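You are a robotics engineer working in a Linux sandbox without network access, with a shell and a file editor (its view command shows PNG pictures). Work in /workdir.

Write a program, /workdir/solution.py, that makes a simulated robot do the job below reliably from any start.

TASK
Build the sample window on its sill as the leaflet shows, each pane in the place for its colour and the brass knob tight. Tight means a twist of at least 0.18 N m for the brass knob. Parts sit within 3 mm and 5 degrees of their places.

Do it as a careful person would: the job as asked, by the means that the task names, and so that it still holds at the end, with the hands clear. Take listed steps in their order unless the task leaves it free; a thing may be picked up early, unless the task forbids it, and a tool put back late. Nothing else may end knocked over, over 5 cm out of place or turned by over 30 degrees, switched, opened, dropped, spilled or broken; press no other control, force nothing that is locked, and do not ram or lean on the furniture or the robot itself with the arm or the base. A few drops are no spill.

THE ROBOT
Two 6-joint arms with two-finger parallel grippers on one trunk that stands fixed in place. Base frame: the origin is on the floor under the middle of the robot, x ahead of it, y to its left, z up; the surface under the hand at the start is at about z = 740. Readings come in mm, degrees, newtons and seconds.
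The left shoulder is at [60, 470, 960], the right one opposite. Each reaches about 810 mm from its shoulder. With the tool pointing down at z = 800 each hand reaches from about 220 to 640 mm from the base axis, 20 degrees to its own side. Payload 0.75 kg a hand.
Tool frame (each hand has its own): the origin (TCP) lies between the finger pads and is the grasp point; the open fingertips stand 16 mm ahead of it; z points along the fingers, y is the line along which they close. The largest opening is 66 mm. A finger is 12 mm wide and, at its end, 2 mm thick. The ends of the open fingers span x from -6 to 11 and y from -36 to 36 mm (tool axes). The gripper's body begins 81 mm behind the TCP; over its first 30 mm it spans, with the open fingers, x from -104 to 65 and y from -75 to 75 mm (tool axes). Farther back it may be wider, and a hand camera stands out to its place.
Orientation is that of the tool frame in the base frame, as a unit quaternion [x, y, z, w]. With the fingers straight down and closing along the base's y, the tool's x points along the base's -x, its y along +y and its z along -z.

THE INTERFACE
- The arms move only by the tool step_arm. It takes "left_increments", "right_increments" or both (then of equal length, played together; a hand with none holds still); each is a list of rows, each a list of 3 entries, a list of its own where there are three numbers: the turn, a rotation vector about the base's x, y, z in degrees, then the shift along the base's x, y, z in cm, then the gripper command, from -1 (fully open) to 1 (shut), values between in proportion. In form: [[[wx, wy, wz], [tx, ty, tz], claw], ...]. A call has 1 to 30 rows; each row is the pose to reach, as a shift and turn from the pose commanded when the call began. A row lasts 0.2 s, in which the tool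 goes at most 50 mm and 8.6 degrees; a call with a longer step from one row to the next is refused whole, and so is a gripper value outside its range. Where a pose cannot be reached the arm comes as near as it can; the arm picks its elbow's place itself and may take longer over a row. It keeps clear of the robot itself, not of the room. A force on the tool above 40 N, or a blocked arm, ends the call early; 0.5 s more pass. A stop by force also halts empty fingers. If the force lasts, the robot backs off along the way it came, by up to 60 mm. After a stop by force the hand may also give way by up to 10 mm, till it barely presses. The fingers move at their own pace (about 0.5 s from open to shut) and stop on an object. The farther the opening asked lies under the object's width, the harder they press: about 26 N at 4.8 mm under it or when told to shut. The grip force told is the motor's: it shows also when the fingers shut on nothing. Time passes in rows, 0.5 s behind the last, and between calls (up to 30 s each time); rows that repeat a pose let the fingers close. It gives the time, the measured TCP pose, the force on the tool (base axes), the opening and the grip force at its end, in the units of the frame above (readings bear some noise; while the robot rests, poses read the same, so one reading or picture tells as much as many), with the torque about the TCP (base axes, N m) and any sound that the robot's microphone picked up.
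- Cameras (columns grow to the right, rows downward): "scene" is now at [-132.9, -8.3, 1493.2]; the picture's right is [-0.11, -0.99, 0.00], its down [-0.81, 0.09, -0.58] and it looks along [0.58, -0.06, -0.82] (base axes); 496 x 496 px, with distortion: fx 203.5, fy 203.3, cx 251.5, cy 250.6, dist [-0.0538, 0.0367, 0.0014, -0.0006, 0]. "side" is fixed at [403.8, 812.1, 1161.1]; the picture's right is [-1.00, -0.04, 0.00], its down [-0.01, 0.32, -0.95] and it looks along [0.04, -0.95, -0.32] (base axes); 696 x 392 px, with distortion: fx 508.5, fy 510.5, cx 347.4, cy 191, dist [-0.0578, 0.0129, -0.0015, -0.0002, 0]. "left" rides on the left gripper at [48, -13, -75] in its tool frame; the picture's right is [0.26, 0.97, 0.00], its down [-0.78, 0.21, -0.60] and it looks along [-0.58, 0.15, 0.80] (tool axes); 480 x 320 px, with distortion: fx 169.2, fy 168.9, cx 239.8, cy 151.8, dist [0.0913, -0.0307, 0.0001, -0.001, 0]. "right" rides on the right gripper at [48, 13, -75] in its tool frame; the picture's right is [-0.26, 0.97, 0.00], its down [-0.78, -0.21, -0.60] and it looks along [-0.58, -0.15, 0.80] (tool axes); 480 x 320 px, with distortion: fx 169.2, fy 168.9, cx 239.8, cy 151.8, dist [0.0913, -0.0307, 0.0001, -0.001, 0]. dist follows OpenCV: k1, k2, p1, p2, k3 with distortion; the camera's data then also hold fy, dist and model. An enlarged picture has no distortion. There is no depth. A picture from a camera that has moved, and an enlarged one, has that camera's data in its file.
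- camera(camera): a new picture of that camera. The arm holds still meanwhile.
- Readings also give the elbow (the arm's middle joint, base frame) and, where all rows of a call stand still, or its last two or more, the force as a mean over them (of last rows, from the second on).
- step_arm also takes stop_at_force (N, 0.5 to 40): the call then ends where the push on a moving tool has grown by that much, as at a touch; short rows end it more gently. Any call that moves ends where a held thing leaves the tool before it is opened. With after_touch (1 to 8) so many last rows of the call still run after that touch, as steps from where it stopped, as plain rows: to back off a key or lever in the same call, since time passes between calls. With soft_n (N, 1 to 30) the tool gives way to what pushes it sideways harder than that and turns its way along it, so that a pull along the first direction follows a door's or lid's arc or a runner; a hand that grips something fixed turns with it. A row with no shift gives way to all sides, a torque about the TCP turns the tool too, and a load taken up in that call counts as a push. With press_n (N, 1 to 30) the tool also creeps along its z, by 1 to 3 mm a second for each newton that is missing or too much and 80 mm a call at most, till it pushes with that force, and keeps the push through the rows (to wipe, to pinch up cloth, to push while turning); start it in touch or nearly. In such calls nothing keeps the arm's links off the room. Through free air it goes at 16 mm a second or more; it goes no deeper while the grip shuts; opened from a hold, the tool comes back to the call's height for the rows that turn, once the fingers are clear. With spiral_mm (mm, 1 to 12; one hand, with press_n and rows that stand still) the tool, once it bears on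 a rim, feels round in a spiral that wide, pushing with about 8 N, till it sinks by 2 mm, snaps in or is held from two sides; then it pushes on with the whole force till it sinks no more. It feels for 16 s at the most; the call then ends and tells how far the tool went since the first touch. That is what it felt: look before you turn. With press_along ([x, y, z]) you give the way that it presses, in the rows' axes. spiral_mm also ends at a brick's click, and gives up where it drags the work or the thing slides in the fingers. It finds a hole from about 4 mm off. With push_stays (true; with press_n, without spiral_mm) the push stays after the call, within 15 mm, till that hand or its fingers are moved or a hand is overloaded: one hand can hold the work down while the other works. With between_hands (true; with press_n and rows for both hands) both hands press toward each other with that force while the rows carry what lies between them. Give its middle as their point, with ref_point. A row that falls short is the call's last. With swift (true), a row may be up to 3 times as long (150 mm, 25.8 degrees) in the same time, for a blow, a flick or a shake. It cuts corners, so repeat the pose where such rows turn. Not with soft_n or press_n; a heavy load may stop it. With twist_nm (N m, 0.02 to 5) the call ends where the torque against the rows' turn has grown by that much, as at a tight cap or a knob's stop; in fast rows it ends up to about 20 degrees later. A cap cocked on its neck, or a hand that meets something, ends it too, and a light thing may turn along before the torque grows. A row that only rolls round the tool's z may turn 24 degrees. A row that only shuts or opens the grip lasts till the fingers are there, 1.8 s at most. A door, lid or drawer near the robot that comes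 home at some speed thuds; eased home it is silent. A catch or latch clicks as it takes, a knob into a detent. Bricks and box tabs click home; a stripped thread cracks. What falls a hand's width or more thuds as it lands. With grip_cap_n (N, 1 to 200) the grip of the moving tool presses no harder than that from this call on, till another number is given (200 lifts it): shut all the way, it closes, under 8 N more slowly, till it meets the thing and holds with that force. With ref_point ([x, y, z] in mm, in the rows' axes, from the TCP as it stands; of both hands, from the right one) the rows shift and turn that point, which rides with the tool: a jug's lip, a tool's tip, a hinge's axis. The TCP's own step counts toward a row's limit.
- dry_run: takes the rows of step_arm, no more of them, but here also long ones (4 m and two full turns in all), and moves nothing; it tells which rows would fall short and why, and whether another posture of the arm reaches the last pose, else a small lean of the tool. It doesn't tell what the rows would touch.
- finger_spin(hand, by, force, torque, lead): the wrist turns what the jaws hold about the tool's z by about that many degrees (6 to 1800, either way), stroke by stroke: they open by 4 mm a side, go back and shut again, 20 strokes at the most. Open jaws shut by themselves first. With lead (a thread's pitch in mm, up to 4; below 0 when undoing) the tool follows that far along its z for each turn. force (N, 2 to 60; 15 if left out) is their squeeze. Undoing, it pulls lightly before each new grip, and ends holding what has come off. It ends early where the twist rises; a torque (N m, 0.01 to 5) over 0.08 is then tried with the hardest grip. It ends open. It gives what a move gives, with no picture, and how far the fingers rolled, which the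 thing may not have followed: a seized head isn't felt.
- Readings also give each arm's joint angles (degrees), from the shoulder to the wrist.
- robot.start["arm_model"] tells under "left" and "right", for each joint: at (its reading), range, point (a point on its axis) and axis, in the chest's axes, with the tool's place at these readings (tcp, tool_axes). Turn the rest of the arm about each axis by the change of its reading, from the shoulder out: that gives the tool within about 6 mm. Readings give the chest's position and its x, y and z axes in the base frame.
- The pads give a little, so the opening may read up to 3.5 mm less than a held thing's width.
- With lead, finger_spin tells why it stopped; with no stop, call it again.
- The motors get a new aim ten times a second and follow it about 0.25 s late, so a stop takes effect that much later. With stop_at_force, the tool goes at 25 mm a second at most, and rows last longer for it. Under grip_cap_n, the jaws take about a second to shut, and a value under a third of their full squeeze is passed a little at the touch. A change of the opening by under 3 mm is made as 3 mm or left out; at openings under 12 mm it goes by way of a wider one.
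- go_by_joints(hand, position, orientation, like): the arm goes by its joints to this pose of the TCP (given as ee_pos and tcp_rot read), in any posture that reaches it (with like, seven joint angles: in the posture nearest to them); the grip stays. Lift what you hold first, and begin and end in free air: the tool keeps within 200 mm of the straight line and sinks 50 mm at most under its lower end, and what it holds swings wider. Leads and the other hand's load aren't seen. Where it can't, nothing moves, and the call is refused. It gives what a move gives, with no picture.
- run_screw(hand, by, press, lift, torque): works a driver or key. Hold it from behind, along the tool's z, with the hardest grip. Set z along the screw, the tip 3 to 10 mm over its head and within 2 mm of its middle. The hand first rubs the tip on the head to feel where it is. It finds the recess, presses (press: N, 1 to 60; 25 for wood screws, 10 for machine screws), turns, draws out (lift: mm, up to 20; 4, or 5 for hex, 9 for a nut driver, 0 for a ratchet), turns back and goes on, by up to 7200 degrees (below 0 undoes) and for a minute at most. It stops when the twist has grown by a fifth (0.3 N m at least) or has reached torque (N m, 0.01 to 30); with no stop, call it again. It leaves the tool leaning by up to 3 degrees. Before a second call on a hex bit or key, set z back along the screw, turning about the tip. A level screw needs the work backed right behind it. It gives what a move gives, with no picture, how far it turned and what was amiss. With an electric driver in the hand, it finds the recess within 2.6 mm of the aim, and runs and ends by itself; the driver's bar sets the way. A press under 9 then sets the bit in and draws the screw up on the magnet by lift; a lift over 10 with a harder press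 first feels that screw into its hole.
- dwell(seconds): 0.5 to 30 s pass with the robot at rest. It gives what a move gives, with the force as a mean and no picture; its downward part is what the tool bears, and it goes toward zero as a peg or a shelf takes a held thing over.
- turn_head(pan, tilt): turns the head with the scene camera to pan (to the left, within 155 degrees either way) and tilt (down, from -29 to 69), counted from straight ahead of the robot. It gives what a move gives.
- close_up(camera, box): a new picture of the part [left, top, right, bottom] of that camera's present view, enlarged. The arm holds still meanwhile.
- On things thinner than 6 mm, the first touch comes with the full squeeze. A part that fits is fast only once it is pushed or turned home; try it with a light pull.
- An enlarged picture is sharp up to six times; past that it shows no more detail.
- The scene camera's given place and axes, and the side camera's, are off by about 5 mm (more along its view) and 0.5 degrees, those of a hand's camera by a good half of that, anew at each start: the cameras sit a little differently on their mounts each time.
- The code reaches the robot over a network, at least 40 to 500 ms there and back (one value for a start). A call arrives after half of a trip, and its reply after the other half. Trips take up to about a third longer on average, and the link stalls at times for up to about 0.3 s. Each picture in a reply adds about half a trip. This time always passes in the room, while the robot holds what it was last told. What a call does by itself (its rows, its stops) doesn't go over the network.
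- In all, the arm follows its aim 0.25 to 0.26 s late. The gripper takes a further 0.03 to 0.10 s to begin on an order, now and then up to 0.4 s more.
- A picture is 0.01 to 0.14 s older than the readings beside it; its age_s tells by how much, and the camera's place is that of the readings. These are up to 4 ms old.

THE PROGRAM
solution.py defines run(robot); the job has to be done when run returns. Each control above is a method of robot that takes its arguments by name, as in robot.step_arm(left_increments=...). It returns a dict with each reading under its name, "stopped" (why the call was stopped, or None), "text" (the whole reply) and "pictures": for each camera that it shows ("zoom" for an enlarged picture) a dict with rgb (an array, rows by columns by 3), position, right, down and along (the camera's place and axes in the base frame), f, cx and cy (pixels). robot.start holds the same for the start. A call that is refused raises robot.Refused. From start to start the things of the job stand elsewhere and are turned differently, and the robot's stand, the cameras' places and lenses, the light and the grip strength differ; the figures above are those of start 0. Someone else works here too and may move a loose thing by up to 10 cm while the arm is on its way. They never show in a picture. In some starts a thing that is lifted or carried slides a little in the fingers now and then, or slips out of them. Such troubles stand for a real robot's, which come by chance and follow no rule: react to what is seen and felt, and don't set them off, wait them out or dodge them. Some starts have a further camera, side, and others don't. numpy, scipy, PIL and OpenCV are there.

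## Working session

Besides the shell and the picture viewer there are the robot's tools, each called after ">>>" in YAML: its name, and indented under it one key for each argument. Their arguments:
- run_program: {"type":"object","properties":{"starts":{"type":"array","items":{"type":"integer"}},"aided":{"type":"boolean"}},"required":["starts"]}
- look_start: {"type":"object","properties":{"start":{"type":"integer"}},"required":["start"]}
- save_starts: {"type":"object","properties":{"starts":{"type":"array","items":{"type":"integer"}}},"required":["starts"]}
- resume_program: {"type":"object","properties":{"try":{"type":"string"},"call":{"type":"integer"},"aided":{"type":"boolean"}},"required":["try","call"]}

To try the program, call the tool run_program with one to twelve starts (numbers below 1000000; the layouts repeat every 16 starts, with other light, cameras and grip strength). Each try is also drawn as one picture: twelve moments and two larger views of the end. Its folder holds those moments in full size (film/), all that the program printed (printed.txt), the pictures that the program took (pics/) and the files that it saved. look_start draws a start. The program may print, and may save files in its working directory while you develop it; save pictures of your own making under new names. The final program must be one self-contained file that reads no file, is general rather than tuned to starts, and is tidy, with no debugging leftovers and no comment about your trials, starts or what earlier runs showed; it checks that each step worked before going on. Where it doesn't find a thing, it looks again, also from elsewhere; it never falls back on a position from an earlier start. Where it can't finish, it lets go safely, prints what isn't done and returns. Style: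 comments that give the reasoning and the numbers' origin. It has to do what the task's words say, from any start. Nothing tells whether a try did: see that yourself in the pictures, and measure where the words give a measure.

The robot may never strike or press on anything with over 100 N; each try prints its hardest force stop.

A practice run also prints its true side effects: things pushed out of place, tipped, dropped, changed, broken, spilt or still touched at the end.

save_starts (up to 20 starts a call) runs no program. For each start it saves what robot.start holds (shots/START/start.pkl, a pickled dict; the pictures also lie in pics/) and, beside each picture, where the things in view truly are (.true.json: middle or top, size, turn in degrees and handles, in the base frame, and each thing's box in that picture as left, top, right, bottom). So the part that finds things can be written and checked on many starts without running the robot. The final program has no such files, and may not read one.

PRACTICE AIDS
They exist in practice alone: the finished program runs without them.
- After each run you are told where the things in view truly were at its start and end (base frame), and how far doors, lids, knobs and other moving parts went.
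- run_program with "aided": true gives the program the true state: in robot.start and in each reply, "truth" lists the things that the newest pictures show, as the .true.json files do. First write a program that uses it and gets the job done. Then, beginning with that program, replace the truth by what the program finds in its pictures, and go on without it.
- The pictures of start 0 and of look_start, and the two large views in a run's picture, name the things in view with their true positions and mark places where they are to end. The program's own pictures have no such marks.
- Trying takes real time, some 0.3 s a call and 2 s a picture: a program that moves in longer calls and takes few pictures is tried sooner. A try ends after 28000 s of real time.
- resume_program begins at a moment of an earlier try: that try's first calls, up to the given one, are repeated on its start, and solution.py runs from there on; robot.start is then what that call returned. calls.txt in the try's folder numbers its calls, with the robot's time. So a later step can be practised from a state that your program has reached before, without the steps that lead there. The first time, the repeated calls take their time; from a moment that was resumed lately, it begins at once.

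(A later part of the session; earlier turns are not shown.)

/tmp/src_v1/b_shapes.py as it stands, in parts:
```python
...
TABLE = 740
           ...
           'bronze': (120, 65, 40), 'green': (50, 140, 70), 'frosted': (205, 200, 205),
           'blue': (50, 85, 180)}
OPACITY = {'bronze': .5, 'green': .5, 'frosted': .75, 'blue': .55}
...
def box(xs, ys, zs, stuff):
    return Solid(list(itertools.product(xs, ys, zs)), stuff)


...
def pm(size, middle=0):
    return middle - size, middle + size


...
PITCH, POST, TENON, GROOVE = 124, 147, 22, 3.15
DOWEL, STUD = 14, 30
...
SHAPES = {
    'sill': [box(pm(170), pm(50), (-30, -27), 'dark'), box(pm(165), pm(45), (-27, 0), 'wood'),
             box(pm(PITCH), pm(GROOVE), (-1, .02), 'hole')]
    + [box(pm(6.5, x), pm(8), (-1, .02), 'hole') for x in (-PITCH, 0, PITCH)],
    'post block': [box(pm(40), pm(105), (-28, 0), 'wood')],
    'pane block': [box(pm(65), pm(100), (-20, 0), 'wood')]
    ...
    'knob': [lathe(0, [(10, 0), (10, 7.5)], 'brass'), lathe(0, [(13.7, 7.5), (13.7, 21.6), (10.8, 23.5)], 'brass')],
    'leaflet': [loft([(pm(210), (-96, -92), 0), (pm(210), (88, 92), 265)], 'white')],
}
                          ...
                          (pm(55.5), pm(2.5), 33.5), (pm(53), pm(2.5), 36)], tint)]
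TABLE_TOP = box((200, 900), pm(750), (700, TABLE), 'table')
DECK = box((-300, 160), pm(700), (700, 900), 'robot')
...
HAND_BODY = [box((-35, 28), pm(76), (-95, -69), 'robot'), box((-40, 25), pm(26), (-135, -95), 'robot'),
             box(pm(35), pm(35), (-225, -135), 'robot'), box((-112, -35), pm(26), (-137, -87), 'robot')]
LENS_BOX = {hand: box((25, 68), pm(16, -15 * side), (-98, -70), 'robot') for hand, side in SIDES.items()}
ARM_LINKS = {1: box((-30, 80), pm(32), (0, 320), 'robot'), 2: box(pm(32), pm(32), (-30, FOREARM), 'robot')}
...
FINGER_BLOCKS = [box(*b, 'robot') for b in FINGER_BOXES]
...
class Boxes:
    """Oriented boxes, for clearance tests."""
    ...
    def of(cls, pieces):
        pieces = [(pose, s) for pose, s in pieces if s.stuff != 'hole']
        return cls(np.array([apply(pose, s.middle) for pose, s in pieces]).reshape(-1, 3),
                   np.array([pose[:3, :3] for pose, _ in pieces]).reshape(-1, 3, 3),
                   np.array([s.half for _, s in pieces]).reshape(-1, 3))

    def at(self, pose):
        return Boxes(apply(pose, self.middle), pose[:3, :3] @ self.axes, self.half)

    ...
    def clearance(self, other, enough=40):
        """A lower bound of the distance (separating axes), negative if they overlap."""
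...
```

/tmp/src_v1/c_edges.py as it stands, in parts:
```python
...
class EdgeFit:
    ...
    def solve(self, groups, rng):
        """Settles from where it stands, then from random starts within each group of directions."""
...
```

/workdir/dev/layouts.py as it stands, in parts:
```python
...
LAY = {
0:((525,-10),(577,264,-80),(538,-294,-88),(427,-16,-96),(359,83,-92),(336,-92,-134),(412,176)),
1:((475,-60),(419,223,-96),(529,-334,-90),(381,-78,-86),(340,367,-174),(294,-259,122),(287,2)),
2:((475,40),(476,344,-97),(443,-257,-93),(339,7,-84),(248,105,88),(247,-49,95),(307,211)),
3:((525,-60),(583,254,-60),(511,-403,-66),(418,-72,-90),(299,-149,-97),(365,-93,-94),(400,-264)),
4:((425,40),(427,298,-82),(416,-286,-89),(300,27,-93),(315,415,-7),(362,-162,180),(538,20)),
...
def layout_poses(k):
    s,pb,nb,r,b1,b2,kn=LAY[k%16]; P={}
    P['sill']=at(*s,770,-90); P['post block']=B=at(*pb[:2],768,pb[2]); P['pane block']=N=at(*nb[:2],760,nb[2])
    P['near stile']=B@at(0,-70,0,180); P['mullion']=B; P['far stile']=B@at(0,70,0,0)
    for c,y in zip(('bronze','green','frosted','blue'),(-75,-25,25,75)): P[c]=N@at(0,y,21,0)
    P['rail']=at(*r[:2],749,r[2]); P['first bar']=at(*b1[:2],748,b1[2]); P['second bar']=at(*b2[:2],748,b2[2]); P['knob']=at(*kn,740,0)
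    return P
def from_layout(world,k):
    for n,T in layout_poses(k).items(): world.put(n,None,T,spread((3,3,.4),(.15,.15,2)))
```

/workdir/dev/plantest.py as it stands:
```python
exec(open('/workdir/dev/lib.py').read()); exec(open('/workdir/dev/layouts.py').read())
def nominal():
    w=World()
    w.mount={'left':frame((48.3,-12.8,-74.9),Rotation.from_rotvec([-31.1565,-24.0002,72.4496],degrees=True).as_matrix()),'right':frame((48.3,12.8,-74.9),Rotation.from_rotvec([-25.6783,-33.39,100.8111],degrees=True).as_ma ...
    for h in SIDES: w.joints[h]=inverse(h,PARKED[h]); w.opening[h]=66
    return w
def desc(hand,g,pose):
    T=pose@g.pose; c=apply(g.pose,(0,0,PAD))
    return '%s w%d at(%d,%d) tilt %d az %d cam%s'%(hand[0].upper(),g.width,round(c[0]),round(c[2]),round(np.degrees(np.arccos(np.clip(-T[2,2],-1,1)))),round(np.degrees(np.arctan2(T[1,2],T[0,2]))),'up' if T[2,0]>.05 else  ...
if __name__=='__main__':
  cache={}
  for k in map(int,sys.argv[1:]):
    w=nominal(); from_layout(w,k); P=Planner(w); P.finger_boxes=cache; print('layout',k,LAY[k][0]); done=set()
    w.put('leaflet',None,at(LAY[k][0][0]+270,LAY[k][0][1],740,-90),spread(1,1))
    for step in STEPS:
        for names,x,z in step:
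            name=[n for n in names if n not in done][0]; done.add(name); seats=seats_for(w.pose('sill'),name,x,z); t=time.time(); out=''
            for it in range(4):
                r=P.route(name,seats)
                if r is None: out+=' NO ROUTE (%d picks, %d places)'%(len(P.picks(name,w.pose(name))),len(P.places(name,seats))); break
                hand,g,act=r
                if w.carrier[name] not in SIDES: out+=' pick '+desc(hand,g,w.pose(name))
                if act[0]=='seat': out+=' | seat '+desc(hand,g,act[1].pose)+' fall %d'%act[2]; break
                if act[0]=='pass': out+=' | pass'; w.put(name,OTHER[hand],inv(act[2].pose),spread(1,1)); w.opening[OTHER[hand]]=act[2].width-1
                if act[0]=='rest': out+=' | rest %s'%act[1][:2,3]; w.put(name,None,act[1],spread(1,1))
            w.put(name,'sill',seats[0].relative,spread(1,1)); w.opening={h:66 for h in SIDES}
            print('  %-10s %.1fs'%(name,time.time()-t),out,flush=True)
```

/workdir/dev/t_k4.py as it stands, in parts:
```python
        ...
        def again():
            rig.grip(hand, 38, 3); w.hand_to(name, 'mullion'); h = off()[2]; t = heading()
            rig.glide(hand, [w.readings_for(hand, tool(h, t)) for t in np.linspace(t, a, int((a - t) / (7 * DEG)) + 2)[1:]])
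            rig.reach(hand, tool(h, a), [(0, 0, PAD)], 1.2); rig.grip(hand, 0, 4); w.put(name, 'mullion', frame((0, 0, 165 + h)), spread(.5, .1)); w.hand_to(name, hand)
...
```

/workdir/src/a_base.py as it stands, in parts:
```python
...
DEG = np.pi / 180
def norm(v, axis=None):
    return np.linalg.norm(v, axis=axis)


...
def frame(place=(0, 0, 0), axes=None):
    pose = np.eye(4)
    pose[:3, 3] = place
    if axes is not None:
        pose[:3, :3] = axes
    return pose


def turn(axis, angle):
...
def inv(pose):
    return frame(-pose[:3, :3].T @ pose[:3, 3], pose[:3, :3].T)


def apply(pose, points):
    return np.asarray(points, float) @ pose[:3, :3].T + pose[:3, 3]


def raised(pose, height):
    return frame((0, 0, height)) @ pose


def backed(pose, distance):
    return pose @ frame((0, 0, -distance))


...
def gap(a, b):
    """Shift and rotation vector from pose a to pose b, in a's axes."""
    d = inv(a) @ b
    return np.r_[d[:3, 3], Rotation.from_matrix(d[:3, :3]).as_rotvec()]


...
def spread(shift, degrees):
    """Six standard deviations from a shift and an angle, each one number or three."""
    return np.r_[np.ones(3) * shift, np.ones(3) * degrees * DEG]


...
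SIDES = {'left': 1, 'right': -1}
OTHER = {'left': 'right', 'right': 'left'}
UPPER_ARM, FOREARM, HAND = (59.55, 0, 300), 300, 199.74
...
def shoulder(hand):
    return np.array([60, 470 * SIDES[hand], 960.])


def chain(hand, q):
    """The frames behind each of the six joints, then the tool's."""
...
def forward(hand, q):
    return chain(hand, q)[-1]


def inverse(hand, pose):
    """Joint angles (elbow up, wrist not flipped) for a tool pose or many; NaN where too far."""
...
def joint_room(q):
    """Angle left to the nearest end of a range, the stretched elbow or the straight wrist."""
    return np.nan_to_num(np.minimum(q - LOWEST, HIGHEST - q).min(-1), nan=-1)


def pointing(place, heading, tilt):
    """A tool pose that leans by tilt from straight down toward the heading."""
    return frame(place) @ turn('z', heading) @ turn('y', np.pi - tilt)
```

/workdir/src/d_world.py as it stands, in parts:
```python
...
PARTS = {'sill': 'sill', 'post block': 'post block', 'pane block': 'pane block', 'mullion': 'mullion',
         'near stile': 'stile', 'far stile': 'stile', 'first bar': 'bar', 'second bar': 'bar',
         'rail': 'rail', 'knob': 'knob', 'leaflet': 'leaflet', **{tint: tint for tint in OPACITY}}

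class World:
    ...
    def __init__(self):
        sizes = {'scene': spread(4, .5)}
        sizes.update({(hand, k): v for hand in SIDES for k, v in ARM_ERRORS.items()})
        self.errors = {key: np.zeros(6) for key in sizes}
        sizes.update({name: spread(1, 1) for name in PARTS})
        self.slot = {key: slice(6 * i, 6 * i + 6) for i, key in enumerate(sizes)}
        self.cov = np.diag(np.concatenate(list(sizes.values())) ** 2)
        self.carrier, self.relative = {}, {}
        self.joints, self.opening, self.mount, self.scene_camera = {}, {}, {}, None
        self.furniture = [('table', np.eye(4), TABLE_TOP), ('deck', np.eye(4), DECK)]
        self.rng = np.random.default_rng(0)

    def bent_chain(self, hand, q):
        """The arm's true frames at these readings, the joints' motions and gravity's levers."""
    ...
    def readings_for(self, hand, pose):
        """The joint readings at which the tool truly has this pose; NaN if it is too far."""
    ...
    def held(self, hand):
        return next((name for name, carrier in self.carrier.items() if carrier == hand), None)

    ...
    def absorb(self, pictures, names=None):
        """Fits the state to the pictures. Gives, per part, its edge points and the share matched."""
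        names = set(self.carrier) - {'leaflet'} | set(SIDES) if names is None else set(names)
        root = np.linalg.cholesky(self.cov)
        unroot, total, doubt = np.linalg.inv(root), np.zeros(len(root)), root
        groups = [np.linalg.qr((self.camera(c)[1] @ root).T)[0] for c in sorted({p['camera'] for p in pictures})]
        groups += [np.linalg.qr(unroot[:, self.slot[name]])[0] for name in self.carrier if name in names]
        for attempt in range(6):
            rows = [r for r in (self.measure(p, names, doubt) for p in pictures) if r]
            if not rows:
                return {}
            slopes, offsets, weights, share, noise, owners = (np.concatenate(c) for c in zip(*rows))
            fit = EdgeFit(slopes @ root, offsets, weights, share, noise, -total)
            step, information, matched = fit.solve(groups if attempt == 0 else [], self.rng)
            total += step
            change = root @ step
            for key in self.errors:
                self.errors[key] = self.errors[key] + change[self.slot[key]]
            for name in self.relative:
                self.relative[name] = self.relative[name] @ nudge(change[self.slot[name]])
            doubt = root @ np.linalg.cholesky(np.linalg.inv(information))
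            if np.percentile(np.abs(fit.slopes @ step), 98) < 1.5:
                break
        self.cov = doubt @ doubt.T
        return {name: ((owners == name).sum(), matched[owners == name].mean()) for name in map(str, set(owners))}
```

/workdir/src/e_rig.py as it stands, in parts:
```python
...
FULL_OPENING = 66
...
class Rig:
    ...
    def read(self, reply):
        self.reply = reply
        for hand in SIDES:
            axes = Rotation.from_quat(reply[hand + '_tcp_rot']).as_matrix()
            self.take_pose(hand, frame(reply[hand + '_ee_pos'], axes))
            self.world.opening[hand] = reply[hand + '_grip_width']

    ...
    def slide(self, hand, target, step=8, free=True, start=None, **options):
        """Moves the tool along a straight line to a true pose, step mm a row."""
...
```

```bash
cd /workdir && cat > src/g_plan.py <<'E'
# ---------------------------------------------------------------- planning

PAD = 8       # the pads bear on a part this far ahead of the tool's origin
TIP = 16      # and the fingers end this far ahead of it
LEEWAY = 8    # room between each open finger and the part as the hand comes
LET_GO = 4    # the same as it leaves
BACK = 45     # length of the straight way in and out, and of the lift off a support
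HOVER = 38    # a part is brought this far over its guides; the stud stands 30 over the posts
PARKED = {hand: pointing((340, 450 * side, 1100), -55 * DEG * side, 30 * DEG) for hand, side in SIDES.items()}


class Grip:
    """A way to hold a part: the tool's pose in the part's frame, and the width between the pads."""

    def __init__(self, pose, width, like=None):
        self.pose, self.width, self.like = pose, width, like or self


def grips_round(points, closings):
    """Grips at these points for each (heading of the closing line, width), from all round."""
    return [Grip(backed(frame(point) @ turn('z', heading + flip) @ turn('y', np.pi - lean), PAD), width)
            for point in points for heading, width in closings for flip in (0, np.pi)
            for lean in np.radians(np.arange(-180, 180, 10))]


POST_GRIPS = grips_round([(0, 0, z) for z in (35, 60, 85, 110, 132)], [(0, 24), (np.pi / 2, 26)])
PANE_GRIPS = grips_round([(x, 0, z) for x in (-42, -21, 0, 21, 42) for z in (-28, 0, 28)
                          if z or abs(x) > 40], [(0, 5)])
KNOB_GRIPS = grips_round([(0, 0, 16)], [(0, 27.4)])[:36]
ROUND = [turn('z', a * DEG) for a in range(0, 360, 15)]
GRIPS = {'stile': POST_GRIPS, 'mullion': POST_GRIPS, **{tint: PANE_GRIPS for tint in OPACITY},
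         'bar': grips_round([(x, 0, z) for x in (-34, -17, 0, 17, 34) for z in (-4, 4)], [(0, 20)]),
         'rail': grips_round([(x, 0, z) for x in range(-100, 101, 20) for z in (-4, 4)], [(0, 28)]),
         'knob': KNOB_GRIPS + [Grip(way @ g.pose, g.width, g) for g in KNOB_GRIPS for way in ROUND[1:]]}
# Where a part may change hands: over the table's near edge, upright or turned any way.
MEETINGS = np.array([frame(place, axes) for place in ((330, 0, 1000), (400, 0, 1030), (310, 70, 1010), (310, -70, 1010))
                     for axes in [way[:3, :3] for way in ROUND] + list(Rotation.random(500, 0).as_matrix())])


def part_boxes(name):
    """Boxes round a part in its own frame."""
    if name == 'leaflet':
        return Boxes.of([(frame((0, 0, 132)) @ turn('x', -35 * DEG), box(pm(215), pm(12), pm(165), 'white'))])
    return Boxes.of((np.eye(4), s) for s in SHAPES[PARTS[name]])


def middle_of(name):
    boxes = part_boxes(name)
    return np.average(boxes.middle, 0, boxes.half.prod(1))


def shifted_by(start, pose):
    """How far a thing on the table lies from where it stood: mm and degrees."""
    way = gap(start, pose)
    return norm(way[:2]), abs(way[5]) / DEG


class Seat:
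    """A place in the window: its pose, and how a part goes down into it.

    entry: height over the place at which the part meets its guides; leading: the points that
    meet them; play: how far off these may be; most_fall: greatest height from which the guides
    bring the part home by themselves.
    """

    def __init__(self, sill, relative, entry, leading, play, most_fall=0):
        self.relative, self.pose, self.play = relative, sill @ relative, np.array(play)
        self.entry, self.leading, self.most_fall = entry, np.array(leading, float), most_fall


# Heights over the sill's top, stacked from its groove's floor, 72 mm panes and the bar's web.
LOWER_PANE = 32
BAR = LOWER_PANE + 36 + 4.5
UPPER_PANE = BAR + 4.5 + 36
RAIL_TOP = POST + 18
THREAD = 6  # set on the stud, the knob rests this far over the rail: six turns of 1 mm
LEFT_BAY, RIGHT_BAY = -PITCH / 2, PITCH / 2
WINDOW = Boxes.of([(np.eye(4), box(pm(155), pm(25), (0, RAIL_TOP + 15), 'white'))])
STILES, BARS = ('far stile', 'near stile'), ('first bar', 'second bar')

# The leaflet's steps 2 to 7: what goes where (x and z on the sill; x runs to the robot's right).
STEPS = [(('mullion',), 0, 0), (STILES, -PITCH, 0), (STILES, PITCH, 0),
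         (('bronze',), RIGHT_BAY, LOWER_PANE), (('frosted',), LEFT_BAY, LOWER_PANE),
         (BARS, LEFT_BAY, BAR), (BARS, RIGHT_BAY, BAR),
         (('green',), RIGHT_BAY, UPPER_PANE), (('blue',), LEFT_BAY, UPPER_PANE),
         (('rail',), 0, POST + 9),
         (('knob',), 0, RAIL_TOP + THREAD)]


def seats_for(sill, name, x, z):
    """The seats at this place in the sill's frame, one for each way round that the part fits."""
    kind, place = PARTS[name], frame((x, 0, z))
    both = place, place @ turn('z', np.pi)
    if kind in ('stile', 'mullion'):
        return [Seat(sill, p, TENON, [(0, 0, -TENON)], (.8, .8)) for p in ([both[x > 0]] if x else both)]
    if kind == 'knob':
        return [Seat(sill, place @ way, STUD - 18 - THREAD, [(0, 0, 0)], (.6, .6)) for way in ROUND]
    both += tuple(p @ turn('x', np.pi) for p in both)
    half, play = {'rail': (9, (.6, .6)), 'bar': (8, (.8, .5))}.get(kind, (36, (.8, .5)))
    spots = [(k * PITCH, 0, z - half) for k in (-1, 0, 1)] if kind == 'rail' else [(k, 0, z - half) for k in pm(55, x)]
    entry = STUD if kind == 'rail' else POST - z + half
    most_fall = {'rail': 0, 'bar': entry - 20}.get(kind, entry - 40)
    return [Seat(sill, p, entry, apply(inv(p), spots), play, most_fall) for p in both]


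class Planner:
    """Chooses grips, hand-overs, pushes and paths that are in reach and clear of all that is known."""
    BODY = {hand: Boxes.of((np.eye(4), s) for s in HAND_BODY + [LENS_BOX[hand]]) for hand in SIDES}
    LINKS = {k: Boxes.of([(np.eye(4), s)]) for k, s in ARM_LINKS.items()}

    def __init__(self, world):
        self.world, self.finger_boxes, self.usable = world, {}, {}

    def fingers(self, opening):
        opening = round(min(opening, FULL_OPENING))
        if opening not in self.finger_boxes:
            self.finger_boxes[opening] = Boxes.of(fingers(np.eye(4), opening, FINGER_BLOCKS))
        return self.finger_boxes[opening]

    def hand(self, hand, opening):
        return self.BODY[hand] + self.fingers(opening)

    def arm(self, hand, q, tip):
        """The arm's boxes at these readings; tip: the boxes that ride with the tool."""
        frames = self.world.bent_chain(hand, q)[0]
        return sum((link.at(frames[k]) for k, link in self.LINKS.items()), tip.at(frames[6]))

    def loaded(self, hand):
        """The hand as it is, with what it holds."""
        boxes, name = self.hand(hand, self.world.opening[hand]), self.world.held(hand)
        return boxes + part_boxes(name).at(self.world.relative[name]) if name else boxes

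    def room(self, *without):
        """Boxes of the furniture and of the parts that no hand holds."""
        names = [n for n, carrier in self.world.carrier.items() if n not in without and carrier not in SIDES]
        return sum((part_boxes(n).at(self.world.pose(n)) for n in names),
                   Boxes.of((pose, s) for _, pose, s in self.world.furniture))

    def strain(self, hand, poses, easy=25):
        """A cost for coming within easy degrees of a joint's end at these tool poses; None beyond."""
        if joint_room(inverse(hand, np.array(poses))).min() < 0:
            return None
        least = min(joint_room(self.world.readings_for(hand, pose)) for pose in poses) / DEG
        return None if least < 4 else 1.5 * max(0, 1 - least / easy) ** 2

    def clear(self, hand, pose, opening, room, body=6, tips=1.5):
        """Whether the hand is clear at a pose; the fingers may come closer than the rest."""
        if self.fingers(opening).at(pose).clearance(room, tips) < tips:
            return False
        forearm = self.LINKS[2].at(chain(hand, inverse(hand, pose))[2])
        return (self.BODY[hand].at(pose) + forearm).clearance(room, body) >= body

    def grips(self, name):
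        """The part's grips at which it is clear of the gripper's body, for each hand."""
        kind = PARTS[name]
        if kind not in self.usable:
            boxes = part_boxes(name)
            self.usable[kind] = [(hand, g) for hand in SIDES for g in GRIPS[kind]
                                 if self.BODY[hand].at(g.pose).clearance(boxes, 5) >= 5]
        return self.usable[kind]

    def burden(self, name, grip, pose):
        """A cost for a part that hangs off to one side of the pads, and for a leaning tool."""
        tool = pose @ grip.pose
        lever = apply(pose, middle_of(name)) - apply(tool, (0, 0, PAD))
        return (norm(lever[:2]) / 35) ** 2 + (np.arccos(np.clip(-tool[2, 2], -1, 1)) / (65 * DEG)) ** 2

    def pick_cost(self, name, hand, grip, pose, room):
        tool = pose @ grip.pose
        ways = [tool, backed(tool, BACK / 2), backed(tool, BACK), raised(tool, BACK / 2), raised(tool, BACK)]
        if tool[2, 2] > .1 or joint_room(inverse(hand, np.array(ways))).min() < 0:
            return None
        if not all(self.clear(hand, p, grip.width + 2 * LEEWAY, room) for p in ways):
            return None
        strain = self.strain(hand, ways[::2])
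        return None if strain is None else strain + self.burden(name, grip, pose)

    def place_cost(self, name, hand, grip, seat, room):
        """Cost of seating a part with this grip, and the height from which it is left to slide."""
        tool = seat.pose @ grip.pose
        heights = np.r_[np.arange(seat.entry + HOVER, seat.most_fall, -15), np.arange(seat.most_fall, 0, -3), 0]
        if tool[2, 2] > .1 or joint_room(inverse(hand, raised(tool, heights[0]))) < 0:
            return None
        opening, fall = grip.width + 2 * LET_GO, np.inf
        for height in heights:
            pose = raised(tool, height)
            if joint_room(inverse(hand, pose)) < 6 * DEG or not self.clear(hand, pose, opening, room, 5):
                break
            fall = height
        if fall > seat.most_fall:
            return None
        ways = [backed(raised(tool, fall), d) for d in (0, BACK / 2, BACK)]
        # Fine moves go astray near a stretched elbow or a straight wrist, so the entry needs more room.
        strains = self.strain(hand, ways + [raised(tool, heights[0])]), self.strain(hand, [raised(tool, seat.entry)], 45)
        if None in strains or not all(self.clear(hand, p, opening, room, 5) for p in ways):
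            return None
        camera = inv(raised(tool, seat.entry) @ self.world.mount[hand])
        seen = apply(camera, apply(raised(seat.pose, seat.entry), seat.leading))
        hidden = np.mean((np.abs(seen[:, :2]) > seen[:, 2:] * (1.3, .85)).any(1))
        return strains[0] + 2 * strains[1] + 2 * self.burden(name, grip, seat.pose) + hidden + fall / 15, fall

    def picks(self, name, pose, room):
        """(cost, hand, grip) of the ways to take a part that lies at this pose, the best first."""
        costs = ((self.pick_cost(name, hand, g, pose, room), hand, g) for hand, g in self.grips(name))
        return sorted((c for c in costs if c[0] is not None), key=lambda c: c[0])

    def places(self, name, seats, among):
        """(cost, hand, grip, seat, fall) of the ways to seat a part, the best first."""
        room = self.room(name)
        costs = ((self.place_cost(name, hand, g, seat, room), hand, g, seat) for hand, g in among for seat in seats)
        return sorted(((c[0], hand, g, seat, c[1]) for c, hand, g, seat in costs if c), key=lambda c: c[0])

    def handover(self, name, starts, places, limit):
        """The cheapest route under limit on which the part changes hands in the air, or None."""
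        poses, room, eases = MEETINGS @ frame(-middle_of(name)), self.room(name), {}

        def ease(hand, grip):
            """Per meeting: degrees of room in the joints, less some for a load that levers the pads."""
            if (hand, grip) not in eases:
                tools = poses @ grip.pose
                least = np.minimum(*(joint_room(inverse(hand, backed(tools, d))) for d in (0, BACK))) / DEG
                lever = norm((tools @ (0, 0, PAD, 1) - MEETINGS[:, :, 3])[:, :2], 1)
                eases[hand, grip] = np.where(least > 12, np.minimum(least, 35) - lever / 4, -np.inf)
            return eases[hand, grip]

        pairs = ((a[0] + b[0] + 2, *a[1:], *b[1:3]) for a in starts for b in places if a[1] != b[1])
        for cost, giver, given, taker, taken in sorted((p for p in pairs if p[0] < limit), key=lambda p: p[0]):
            if norm((given.pose - taken.pose) @ (0, 0, PAD, 1)) < 35 or norm((given.pose - taken.pose) @ (0, 0, -100, 1)) < 130:
                continue
            both = np.minimum(ease(giver, given), ease(taker, taken))
            giving, taking = self.hand(giver, given.width + 2 * LET_GO), self.hand(taker, taken.width + 2 * LEEWAY)
            if both.max() < 5 or any(giving.at(backed(given.pose, out)).clearance(taking.at(backed(taken.pose, back)), 12) < 12
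                                     for out, back in ((0, 0), (0, BACK / 2), (BACK / 2, 0), (0, BACK), (BACK, 0))):
                continue
            for k in np.argsort(-both)[:min(8, (both >= 5).sum())]:
                tools = [(hand, backed(poses[k] @ g.pose, d)) for hand, g in ((giver, given), (taker, taken)) for d in (0, BACK)]
                arms = [self.arm(hand, inverse(hand, tool), self.BODY[hand]) for hand, tool in tools[::2]]
                if (arms[0].clearance(arms[1], 20) >= 20 and part_boxes(name).at(poses[k]).clearance(room, 20) >= 20
                        and all(self.clear(hand, tool, FULL_OPENING, room, 20, 20) for hand, tool in tools)):
                    return cost, giver, given, ('pass', poses[k], taken)
        return None

    def stopover(self, name, starts, places, room, limit):
        """The first route under limit on which the part is laid on a free spot and taken anew."""
        if not starts or not places or starts[0][0] + places[0][0] + 3 >= limit:
            return None
        boxes = part_boxes(name)
        low = (boxes.middle - boxes.half)[:, 2].min()
        for spot, way in itertools.product(self.world.free_spots, ROUND[:12:2]):
            pose = frame((*spot, TABLE - low)) @ way
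            wide = Boxes(boxes.middle, boxes.axes, boxes.half + (20, 20, 0))
            if wide.at(raised(pose, 3)).clearance(room, 2) < 2:
                continue
            puts = (s for s in starts[:15] if self.pick_cost(name, *s[1:], pose, room) is not None)
            gets = (p for p in places[:15] for turned in (ROUND if name == 'knob' else ROUND[::12])
                    if self.pick_cost(name, *p[1:3], pose @ turned, room) is not None)
            put = next(puts, None)
            get = put and next(gets, None)
            if get and put[0] + get[0] + 3 < limit:
                return put[0] + get[0] + 3, *put[1:], ('rest', pose)
        return None

    def starts(self, name, room):
        """The ways to take a part, or the grip in which it is held already."""
        holder = self.world.carrier[name]
        if holder not in SIDES:
            return self.picks(name, self.world.pose(name), room)
        return [(0, holder, Grip(inv(self.world.relative[name]), self.world.opening[holder] + 1))]

    def route(self, name, seats):
        """How a part gets to its seat: cost, first hand and grip, and what that hand then does.

        A hand-over costs as much as a slide of 30 mm, a stop on the table half as much again.
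        """
        room = self.room(name)
        starts = self.starts(name, room)
        places = self.places(name, seats, [(hand, g) for hand, g in self.grips(name) if g.like is g]) if starts else []
        direct = self.places(name, seats, [starts[0][1:]]) if self.world.carrier[name] in SIDES else places
        first = {(hand, g.like): (cost, g) for cost, hand, g in starts[::-1]}
        best = min(((first[hand, g][0] + cost, hand, first[hand, g][1], ('seat', seat, fall))
                    for cost, hand, g, seat, fall in direct if (hand, g) in first), key=lambda r: r[0], default=(np.inf,))
        best = self.handover(name, starts, places, best[0]) or best
        if PARTS[name] in ('bar', 'rail', 'knob'):
            best = self.stopover(name, starts, places, room, best[0]) or best
        return best if len(best) > 1 else None

    def fetch(self, name):
        """A route to a free spot for a part that the built window would cut off, else None."""
        room = self.room(name)
        later = room + WINDOW.at(self.world.pose('sill'))
        now, then = (self.picks(name, self.world.pose(name), r) for r in (room, later))
        behind = apply(inv(self.world.pose('sill')), self.world.pose(name)[:3, 3])
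        if not now or then and then[0][0] < now[0][0] + .5 and not (behind[1] > 0 and abs(behind[0]) < 200):
            return None
        upright = sorted(((self.burden(name, g, np.eye(4)), hand, g) for hand, g in self.grips(name) if g.like is g),
                         key=lambda c: c[0])
        return self.stopover(name, now, upright[2:], later, np.inf)

    def shove(self, block, origin):
        """A push that brings a block's parts in reach, or the block back toward its origin.

        Gives hand, tool pose at the touch and the push as a vector; None if no push is of use.
        Outcomes come from the usual ellipsoid model of sliding on a table, two pushes ahead.
        """
        world, here = self.world, self.world.pose(block)
        half, load = SHAPES[block][0].half, [n for n, carrier in world.carrier.items() if carrier == block]
        room, rest = self.room(), self.room(block, *load)
        spots = [(side * half * (1, along, 0), side * np.array([-1., 0, 0])) for side in (1, -1) for along in (-.85, 0, .85)]
        spots += [(side * half * (along, 1, 0), side * np.array([0, -1., 0])) for side in (1, -1) for along in (-.7, 0, .7)]
        pushes = [(spot, way, length) for spot, way in spots for length in (10, 20, 32, 45)]

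        def outcome(spot, way, length):
            lever = np.cross((0, 0, 1), spot) / SLIDING_RADIUS
            force = np.linalg.solve(np.eye(3) + np.outer(lever, lever), way * length)
            half_turn = turn('z', lever @ force / SLIDING_RADIUS / 2)
            return half_turn @ frame(force) @ half_turn

        def fault(poses):
            """Too far from the origin (the task allows 50 mm and 30 degrees), or from the shoulders."""
            moved = inv(origin) @ poses
            shift, angle = norm(moved[:, :2, 3], 1), np.abs(np.arctan2(moved[:, 1, 0], moved[:, 0, 0])) / DEG
            cost = np.maximum(shift - 36, 0) / 2 + np.maximum(angle - 23, 0)
            for name in load:
                upright = [g.pose for g in GRIPS[PARTS[name]] if g.pose[2, 2] < -.6 and g.pose[2, 3] > 25]
                wrists = poses @ world.relative[name] @ (np.array(upright) @ (0, 0, -HAND, 1)).T
                stretch = np.min([norm(wrists[:, :3] - shoulder(hand)[:, None], 1) for hand in SIDES], (0, 2))
                cost += np.maximum(stretch - 570, 0) / 6
            return cost

        def touch(spot, way, length):
            tip, along = apply(here, spot) * (1, 1, 0) + (0, 0, TABLE + 9), here[:3, :3] @ way
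            options = []
            for hand, heading, tilt, roll in itertools.product(SIDES, range(0, 360, 30), (15, 35, 55), range(0, 360, 90)):
                tool = backed(pointing(tip, heading * DEG, tilt * DEG) @ turn('z', roll * DEG), TIP)
                ways = [frame(d * along) @ raised(tool, h) for d, h in ((-25, BACK), (-25, 0), (length, 0))]
                if tool[:3, 2] @ along > 0 and (strain := self.strain(hand, ways)) is not None:
                    options.append((strain + tilt / 60, hand, tool))
            for _, hand, tool in sorted(options, key=lambda o: o[0]):
                for standoff in range(2, 14, 2):
                    ways = [frame(-(standoff + d) * along) @ raised(tool, h) for d, h in ((0, 0), (15, 0), (15, BACK))]
                    if (self.clear(hand, ways[0], 0, self.room(block), 10, 3) and all(self.clear(hand, p, 0, room, 8, .1) for p in ways)
                            and self.clear(hand, frame(length * along) @ ways[0], 0, rest, 10, 2)):
                        return hand, ways[0], length * along
            return None

        moves = np.array([outcome(*push) for push in pushes])
        second = fault((here @ moves[:, None] @ moves).reshape(-1, 4, 4)).reshape(len(moves), -1)
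        costs, present = np.minimum(fault(here @ moves), second.min(1) + .7), fault(here[None])[0]
        costs += [length / 100 for _, _, length in pushes]
        for k in np.argsort(costs)[:(costs < present).sum()]:
            boxes = sum((part_boxes(n).at(world.relative[n]) for n in load), part_boxes(block))
            found = boxes.at(raised(here @ moves[k], 7)).clearance(rest, 6) >= 6 and touch(*pushes[k])
            if found:
                return found
        return None

    def strokes(self, knob):
        """The best way to turn the knob on its stud: hand, grip, first and last heading; or None.

        The stud is mostly out of reach from straight above, so the leaning tool swings round it.
        """
        room, found = self.room('knob'), []
        for hand, grip in itertools.product(SIDES, KNOB_GRIPS):
            if grip.pose[2, 2] > -.45:
                continue
            run, last = [], None
            for heading in np.radians(np.arange(360, -365, -5)):
                tool = frame(knob) @ turn('z', heading) @ grip.pose
                q = inverse(hand, tool)
                fine = (joint_room(q) > 8 * DEG and q[2] > 36 * DEG and joint_room(inverse(hand, backed(tool, BACK))) > 4 * DEG
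                        and self.clear(hand, tool, grip.width + 2 * LEEWAY, room, 6, 3))
                if not fine or run and np.abs(q - last).max() > 20 * DEG:
                    if len(run) > 4:
                        found.append((hand, grip, run[0], run[-1]))
                    run = []
                if fine:
                    run, last = run + [heading], q
        return max(found, key=lambda s: s[2] - s[3], default=None)

    def path(self, hand, target):
        """Joint readings through which the hand gets to a pose with its load, or None."""
        world, other = self.world, OTHER[hand]
        start, goal, tip = world.joints[hand], world.readings_for(hand, target), self.loaded(hand)
        if joint_room(goal) < 0:
            return None
        room = self.room() + self.arm(other, world.joints[other], self.loaded(other))
        ends = [(world.pose(hand)[:3, 3], self.arm(hand, start, tip).clearance(room)),
                (target[:3, 3], self.arm(hand, goal, tip).clearance(room))]

        def free(a, b):
            # Soft joints stray up to 15 mm on the way; near an end, its own room must do.
            for q in np.linspace(a, b, int(np.abs(b - a).max() / (1.5 * DEG)) + 3)[1:]:
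                place = forward(hand, q)[:3, 3]
                needed = min(18, *(clear - 1 + max(0, norm(place - end) - 20) / 6 for end, clear in ends))
                if self.arm(hand, q, tip).clearance(room, needed) < needed:
                    return False
            return True

        def aside(q, scale):
            pose = forward(hand, q)
            shift = scale * (world.rng.normal(size=3) * 50 + (-20, 20 * SIDES[hand], 70))
            return inverse(hand, frame(shift) @ backed(pose, scale * world.rng.uniform(0, 60)))

        if free(start, goal):
            return [goal]
        for scale in np.linspace(.3, 2.5, 120):
            a, b = aside(start, scale), aside(goal, scale)
            if min(joint_room(a), joint_room(b)) > 3 * DEG and free(start, a) and free(goal, b) and free(a, b):
                return [b, goal] if free(start, b) else [a, goal] if free(a, goal) else [a, b, goal]
        return None


SLIDING_RADIUS = 100
E
python3 - <<'E'
s=open('/workdir/src/b_shapes.py').read()
s=s.replace("'blue': (50, 85, 180)}","'blue': (50, 85, 180), 'red': (180, 48, 50)}")
s=s.replace("    'leaflet': [loft","    'level': [box(pm(225), pm(11), (0, 52), 'red')],\n    'leaflet': [loft")
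s=s.replace("TABLE_TOP = box((200, 900)","TABLE_TOP = box((165, 1000)")
open('/workdir/src/b_shapes.py','w').write(s)
s=open('/workdir/src/d_world.py').read()
s=s.replace("'leaflet': 'leaflet', **","'leaflet': 'leaflet', 'level': 'level', **")
s=s.replace("self.carrier, self.relative = {}, {}\n","self.carrier, self.relative, self.free_spots = {}, {}, []\n")
s=s.replace("set(self.carrier) - {'leaflet'} |","set(self.carrier) - {'leaflet', 'level'} |")
open('/workdir/src/d_world.py','w').write(s)
s=open('/workdir/dev/layouts.py').read()
i=s.index("def from_layout")
s=s[:i]+'''def from_layout(world,k):
    P=layout_poses(k); sx,sy=LAY[k%16][0]
    for n,T in P.items():
        b='post block' if n in ('near stile','mullion','far stile') else 'pane block' if n in OPACITY else None
        if b: world.put(n,b,inv(P[b])@T,spread((.6,.6,.3),(.7,.7,1)))
        else: world.put(n,None,T,spread((3,3,.4),(.15,.15,2)))
    world.put('leaflet',None,at(sx+270,sy,740,-90),spread(.01,.01)); world.put('level',None,at(sx+215,sy-570,740,-2),spread(.01,.01))
    world.free_spots=sorted([p for p in itertools.product(range(240,500,30),range(-300,301,40)) if p[0]>sx-200],key=lambda p:np.hypot(p[0]-300,p[1]))
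'''
open('/workdir/dev/layouts.py','w').write(s)
s=open('/workdir/dev/plantest.py').read()
i=s.index("if __name__")
s=s[:i]+'''if __name__=='__main__':
  usable={}
  for k in map(int,sys.argv[1:]):
    w=nominal(); from_layout(w,k); P=Planner(w); P.usable=usable; print('layout',k,LAY[k][0]); done=set()
    for name in (*BARS,'rail','knob'):
        t=time.time(); r=P.fetch(name)
        if r: print('  fetch %s %.1fs'%(name,time.time()-t),desc(r[1],r[2],w.pose(name)),w.pose(name)[:2,3],'->',r[3][1][:2,3]); w.put(name,None,r[3][1],spread(1,1))
    for block in ('post block','pane block'):
        o=w.pose(block)
        for it in range(5):
            t=time.time(); r=P.shove(block,o)
            if r is None: break
            hand,tool,push=r; H=w.pose(block); spot=apply(inv(H),apply(tool,(0,0,TIP)))*(1,1,0); way=H[:3,:3].T@push
            lever=np.cross((0,0,1),spot)/SLIDING_RADIUS; f=np.linalg.solve(np.eye(3)+np.outer(lever,lever),way); h=turn('z',lever@f/SLIDING_RADIUS/2)
            w.relative[block]=H@h@frame(f)@h; print('  shove %.1fs'%(time.time()-t),block,desc(hand,Grip(np.eye(4),0),tool)[:2],desc(hand,Grip(np.eye(4),0),tool)[12:],spot[:2],way[:2],'->',np.array(shifted_by(o,w.pose(block))))
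    for names,x,z in STEPS:
        t=time.time(); rs={n:P.route(n,seats_for(w.pose('sill'),n,x,z)) for n in names if n not in done}
        name=min(rs,key=lambda n:rs[n][0] if rs[n] else 1e9); done.add(name); seats=seats_for(w.pose('sill'),name,x,z); out=''; r=rs[name]; c0=r and r[0]
        for it in range(4):
            if it: r=P.route(name,seats)
            if r is None: out+=' NO ROUTE (%d picks)'%(len(P.starts(name,P.room(name)))); break
            _,hand,g,act=r
            if w.carrier[name] not in SIDES: out+=' pick '+desc(hand,g,w.pose(name))
            if act[0]=='seat':
                gg=g.like; q=inverse(hand,raised(act[1].pose@gg.pose,act[1].entry))/DEG
                out+=' | seat '+desc(hand,gg,act[1].pose)+' fall %d q3 %d q5 %d'%(act[2],q[2],q[4]); break
            if act[0]=='pass': out+=' | pass(up %.1f)'%act[1][2,2]; w.put(name,OTHER[hand],inv(act[2].pose),spread(1,1)); w.opening[OTHER[hand]]=act[2].width-1
            if act[0]=='rest': out+=' | rest %s'%act[1][:2,3]; w.put(name,None,act[1],spread(1,1))
        w.put(name,'sill',seats[0].relative,spread(1,1)); w.opening={h:66 for h in SIDES}
        print('  %-10s %4.1fs c%.1f'%(name,time.time()-t,c0 or 0),out,flush=True)
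    s=P.strokes(w.pose('knob')[:3,3]); print('  strokes',desc(s[0],s[1],np.eye(4)),round((s[2]-s[3])/DEG))
'''
open('/workdir/dev/plantest.py','w').write(s)
E
export OMP_NUM_THREADS=1 OPENBLAS_NUM_THREADS=1; (timeout 550 python3 dev/plantest.py 7 15 > /tmp/p1.txt 2>&1 &  timeout 550 python3 dev/plantest.py 12 10 > /tmp/p2.txt 2>&1; wait); cat /tmp/p1.txt /tmp/p2.txt
```

```text
layout 7 (475, -110)
  fetch second bar 0.5s R w20 at(0,4) tilt 20 az 80 camdn [ 582. -158.] -> [ 300. -260.]
  mullion     4.9s c3.1  pick L w24 at(0,60) tilt 50 az -73 camup | pass(up 1.0) | seat R w24 at(0,132) tilt 30 az 90 camup fall 0 q3 77 q5 59
  far stile   3.4s c1.1  pick L w24 at(0,132) tilt 30 az -73 camup | seat L w24 at(0,132) tilt 30 az -90 camup fall 0 q3 54 q5 64
  near stile  2.8s c2.9  pick L w26 at(0,35) tilt 60 az 17 camup | pass(up 0.9) | seat R w26 at(0,132) tilt 0 az 0 cam fall 0 q3 77 q5 76
  bronze      6.0s c1.7  pick R w5 at(0,28) tilt 10 az 108 camup | seat R w5 at(0,28) tilt 10 az 90 camup fall 24 q3 65 q5 82
  frosted     4.5s c5.7  pick R w5 at(0,28) tilt 30 az 108 camup | seat R w5 at(0,28) tilt 30 az 90 camup fall 72 q3 56 q5 70
  first bar  12.9s c3.9  pick R w20 at(0,4) tilt 20 az -77 camup | seat R w20 at(0,4) tilt 20 az 90 camup fall 47 q3 52 q5 73
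  second bar  8.8s c0.7  pick R w20 at(0,4) tilt 10 az 180 camup | seat R w20 at(0,4) tilt 10 az 90 camup fall 8 q3 72 q5 73
  green       5.4s c0.1  pick R w5 at(0,28) tilt 10 az 108 camup | seat R w5 at(0,28) tilt 10 az 90 camup fall 0 q3 65 q5 82
  blue        3.9s c0.9  pick R w5 at(0,28) tilt 30 az -72 camup | seat R w5 at(0,28) tilt 30 az 90 camup fall 0 q3 56 q5 70
  rail       10.2s c0.6  pick R w28 at(0,4) tilt 10 az 92 camup | seat R w28 at(0,4) tilt 10 az 90 camup fall 0 q3 53 q5 83
  knob        0.2s c0.0  NO ROUTE (0 picks)
  strokes R w27 at(0,16) tilt 10 az 0 camdn 175
layout 15 (575, -10)
  shove 0.2s pane block R   tilt 15 az 60 camdn [ 75. -85.] [-45.  -0.] -> [33.23  9.59]
  shove 1.2s pane block R   tilt 15 az 60 camdn [77.  0.] [-32.   0.] -> [64.48  9.59]
  mullion     2.3s c6.0  pick L w26 at(0,132) tilt 30 az 16 camup | pass(up 1.0) | seat R w26 at(0,60) tilt 50 az 0 camup fall 0 q3 43 q5 52
  far stile   2.5s c1.2  pick L w26 at(0,85) tilt 30 az 16 camdn | seat L w26 at(0,85) tilt 30 az 0 camdn fall 0 q3 59 q5 54
  near stile  2.1s c3.8  pick L w26 at(0,35) tilt 60 az 16 camup | pass(up 0.9) | seat R w26 at(0,132) tilt 20 az 0 camup fall 0 q3 45 q5 72
  bronze      1.9s c9.1  pick R w5 at(0,28) tilt 50 az 90 camup | seat R w5 at(0,28) tilt 50 az 90 camup fall 87 q3 38 q5 72
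  frosted     0.1s c0.0  NO ROUTE (0 picks)
  first bar   6.5s c6.9  pick L w20 at(34,4) tilt 40 az 57 camup | seat L w20 at(34,4) tilt 40 az -90 camup fall 17 q3 40 q5 72
  second bar  3.3s c5.3  pick R w20 at(17,4) tilt 40 az 108 camup | seat R w20 at(17,4) tilt 40 az 90 camup fall 32 q3 40 q5 71
  green       1.8s c4.0  pick R w5 at(0,28) tilt 50 az 90 camup | seat R w5 at(0,28) tilt 50 az 90 camup fall 6 q3 38 q5 72
  blue        0.1s c0.0  NO ROUTE (0 picks)
  rail        7.1s c10.8  pick L w28 at(40,4) tilt 40 az -89 camup | pass(up 0.4) | seat R w28 at(-40,4) tilt 50 az 90 camup fall 0 q3 36 q5 69
  knob        1.6s c1.9  pick R w27 at(0,16) tilt 40 az 0 camdn | seat R w27 at(0,16) tilt 40 az 45 camdn fall 0 q3 44 q5 49
  strokes R w27 at(0,16) tilt 50 az 0 camdn 75
layout 12 (575, 40)
  fetch rail 1.1s L w28 at(0,4) tilt 20 az -92 camdn [480.  85.] -> [390. 220.]
  shove 0.2s pane block R   tilt 15 az -60 camdn [-77. -85.] [45. -0.] -> [33.47  9.47]
  shove 0.4s pane block R   tilt 15 az 0 cam [-77.   0.] [10.  0.] -> [43.11  9.47]
  shove 0.3s pane block R   tilt 15 az 0 cam [-77.   0.] [10.  0.] -> [52.88  9.47]
  shove 0.4s pane block R   tilt 15 az 0 cam [-77.   0.] [10.  0.] -> [62.72  9.47]
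  shove 0.8s pane block R   tilt 15 az 0 camdn [  45.5 -112. ] [ 0. 10.] -> [62.78 10.52]
  mullion     1.4s c2.8  pick L w26 at(0,132) tilt 40 az -22 camup | seat L w26 at(0,132) tilt 40 az 0 camup fall 0 q3 39 q5 63
  far stile   2.4s c1.2  pick L w26 at(0,85) tilt 30 az -22 camdn | seat L w26 at(0,85) tilt 30 az 0 camdn fall 0 q3 72 q5 47
  near stile  2.1s c4.8  pick L w26 at(0,110) tilt 0 az -22 cam | pass(up 0.9) | seat R w26 at(0,35) tilt 60 az 0 camup fall 0 q3 75 q5 41
  bronze      1.8s c11.3  pick R w5 at(-21,28) tilt 60 az -46 camup | seat R w5 at(-21,28) tilt 60 az 90 camup fall 96 q3 41 q5 66
  frosted     3.7s c11.0  pick R w5 at(0,28) tilt 40 az -46 camup | pass(up 0.7) | seat L w5 at(0,-28) tilt 50 az -90 camup fall 87 q3 46 q5 71
  second bar 11.6s c6.6  pick R w20 at(17,4) tilt 0 az 24 cam | pass(up 0.1) | seat L w20 at(-34,-4) tilt 60 az -90 camup fall 0 q3 64 q5 66
  first bar   5.4s c7.4  pick L w20 at(17,4) tilt 0 az -37 cam | pass(up -0.1) | seat R w20 at(-34,-4) tilt 60 az 90 camup fall 0 q3 50 q5 62
  green       1.7s c6.1  pick R w5 at(-21,28) tilt 60 az -46 camup | seat R w5 at(-21,28) tilt 60 az 90 camup fall 15 q3 41 q5 66
  blue        0.2s c0.0  NO ROUTE (0 picks)
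  rail       11.4s c10.7  pick L w28 at(0,4) tilt 0 az 30 cam | rest [390. 100.] pick R w28 at(0,4) tilt 30 az 60 camdn | pass(up -0.3) | seat L w28 at(-40,-4) tilt 50 az -90 camup fall 0 q3 44 q5 69
  knob        1.9s c1.5  pick L w27 at(0,16) tilt 40 az -90 camdn | seat L w27 at(0,16) tilt 40 az -45 camdn fall 0 q3 55 q5 44
  strokes L w27 at(0,16) tilt 50 az 0 camdn 90
layout 10 (425, -10)
  fetch knob 0.4s R w27 at(0,16) tilt 30 az 75 camdn [544. -69.] -> [240. -20.]
  mullion     3.6s c0.8  pick L w24 at(0,132) tilt 20 az -67 camdn | seat L w24 at(0,132) tilt 20 az -90 camdn fall 0 q3 50 q5 71
  far stile   3.2s c0.1  pick L w26 at(0,132) tilt 10 az 23 camup | seat L w26 at(0,132) tilt 10 az 0 camup fall 0 q3 75 q5 70
  near stile  2.8s c2.9  pick L w26 at(0,60) tilt 60 az -157 camup | pass(up 0.9) | seat R w26 at(0,132) tilt 10 az 0 camdn fall 0 q3 80 q5 68
  bronze      5.7s c1.8  pick R w5 at(0,28) tilt 10 az 97 camup | seat R w5 at(0,28) tilt 10 az 90 camup fall 24 q3 55 q5 84
  frosted    10.3s c4.0  pick R w5 at(0,28) tilt 0 az -83 cam | pass(up -0.3) | seat L w5 at(0,-28) tilt 10 az -90 camup fall 24 q3 48 q5 87
  first bar  16.6s c1.1  pick L w20 at(0,4) tilt 10 az -51 camup | seat L w20 at(0,4) tilt 10 az -90 camup fall 8 q3 58 q5 77
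  second bar  8.1s c0.8  pick R w20 at(0,4) tilt 10 az 178 camup | seat R w20 at(0,4) tilt 10 az 90 camup fall 8 q3 64 q5 74
  green       5.5s c0.2  pick R w5 at(0,28) tilt 10 az 97 camup | seat R w5 at(0,28) tilt 10 az 90 camup fall 0 q3 55 q5 84
  blue        5.2s c1.9  pick R w5 at(0,28) tilt 40 az -83 camdn | seat R w5 at(0,28) tilt 40 az 90 camdn fall 0 q3 54 q5 59
  rail       11.4s c0.9  pick R w28 at(0,4) tilt 20 az 94 camup | seat R w28 at(0,4) tilt 20 az 90 camup fall 0 q3 51 q5 75
  knob        2.1s c0.4  pick R w27 at(0,16) tilt 20 az 120 camdn | seat R w27 at(0,16) tilt 20 az 45 camdn fall 0 q3 59 q5 66
  strokes R w27 at(0,16) tilt 40 az 0 camdn 145
```

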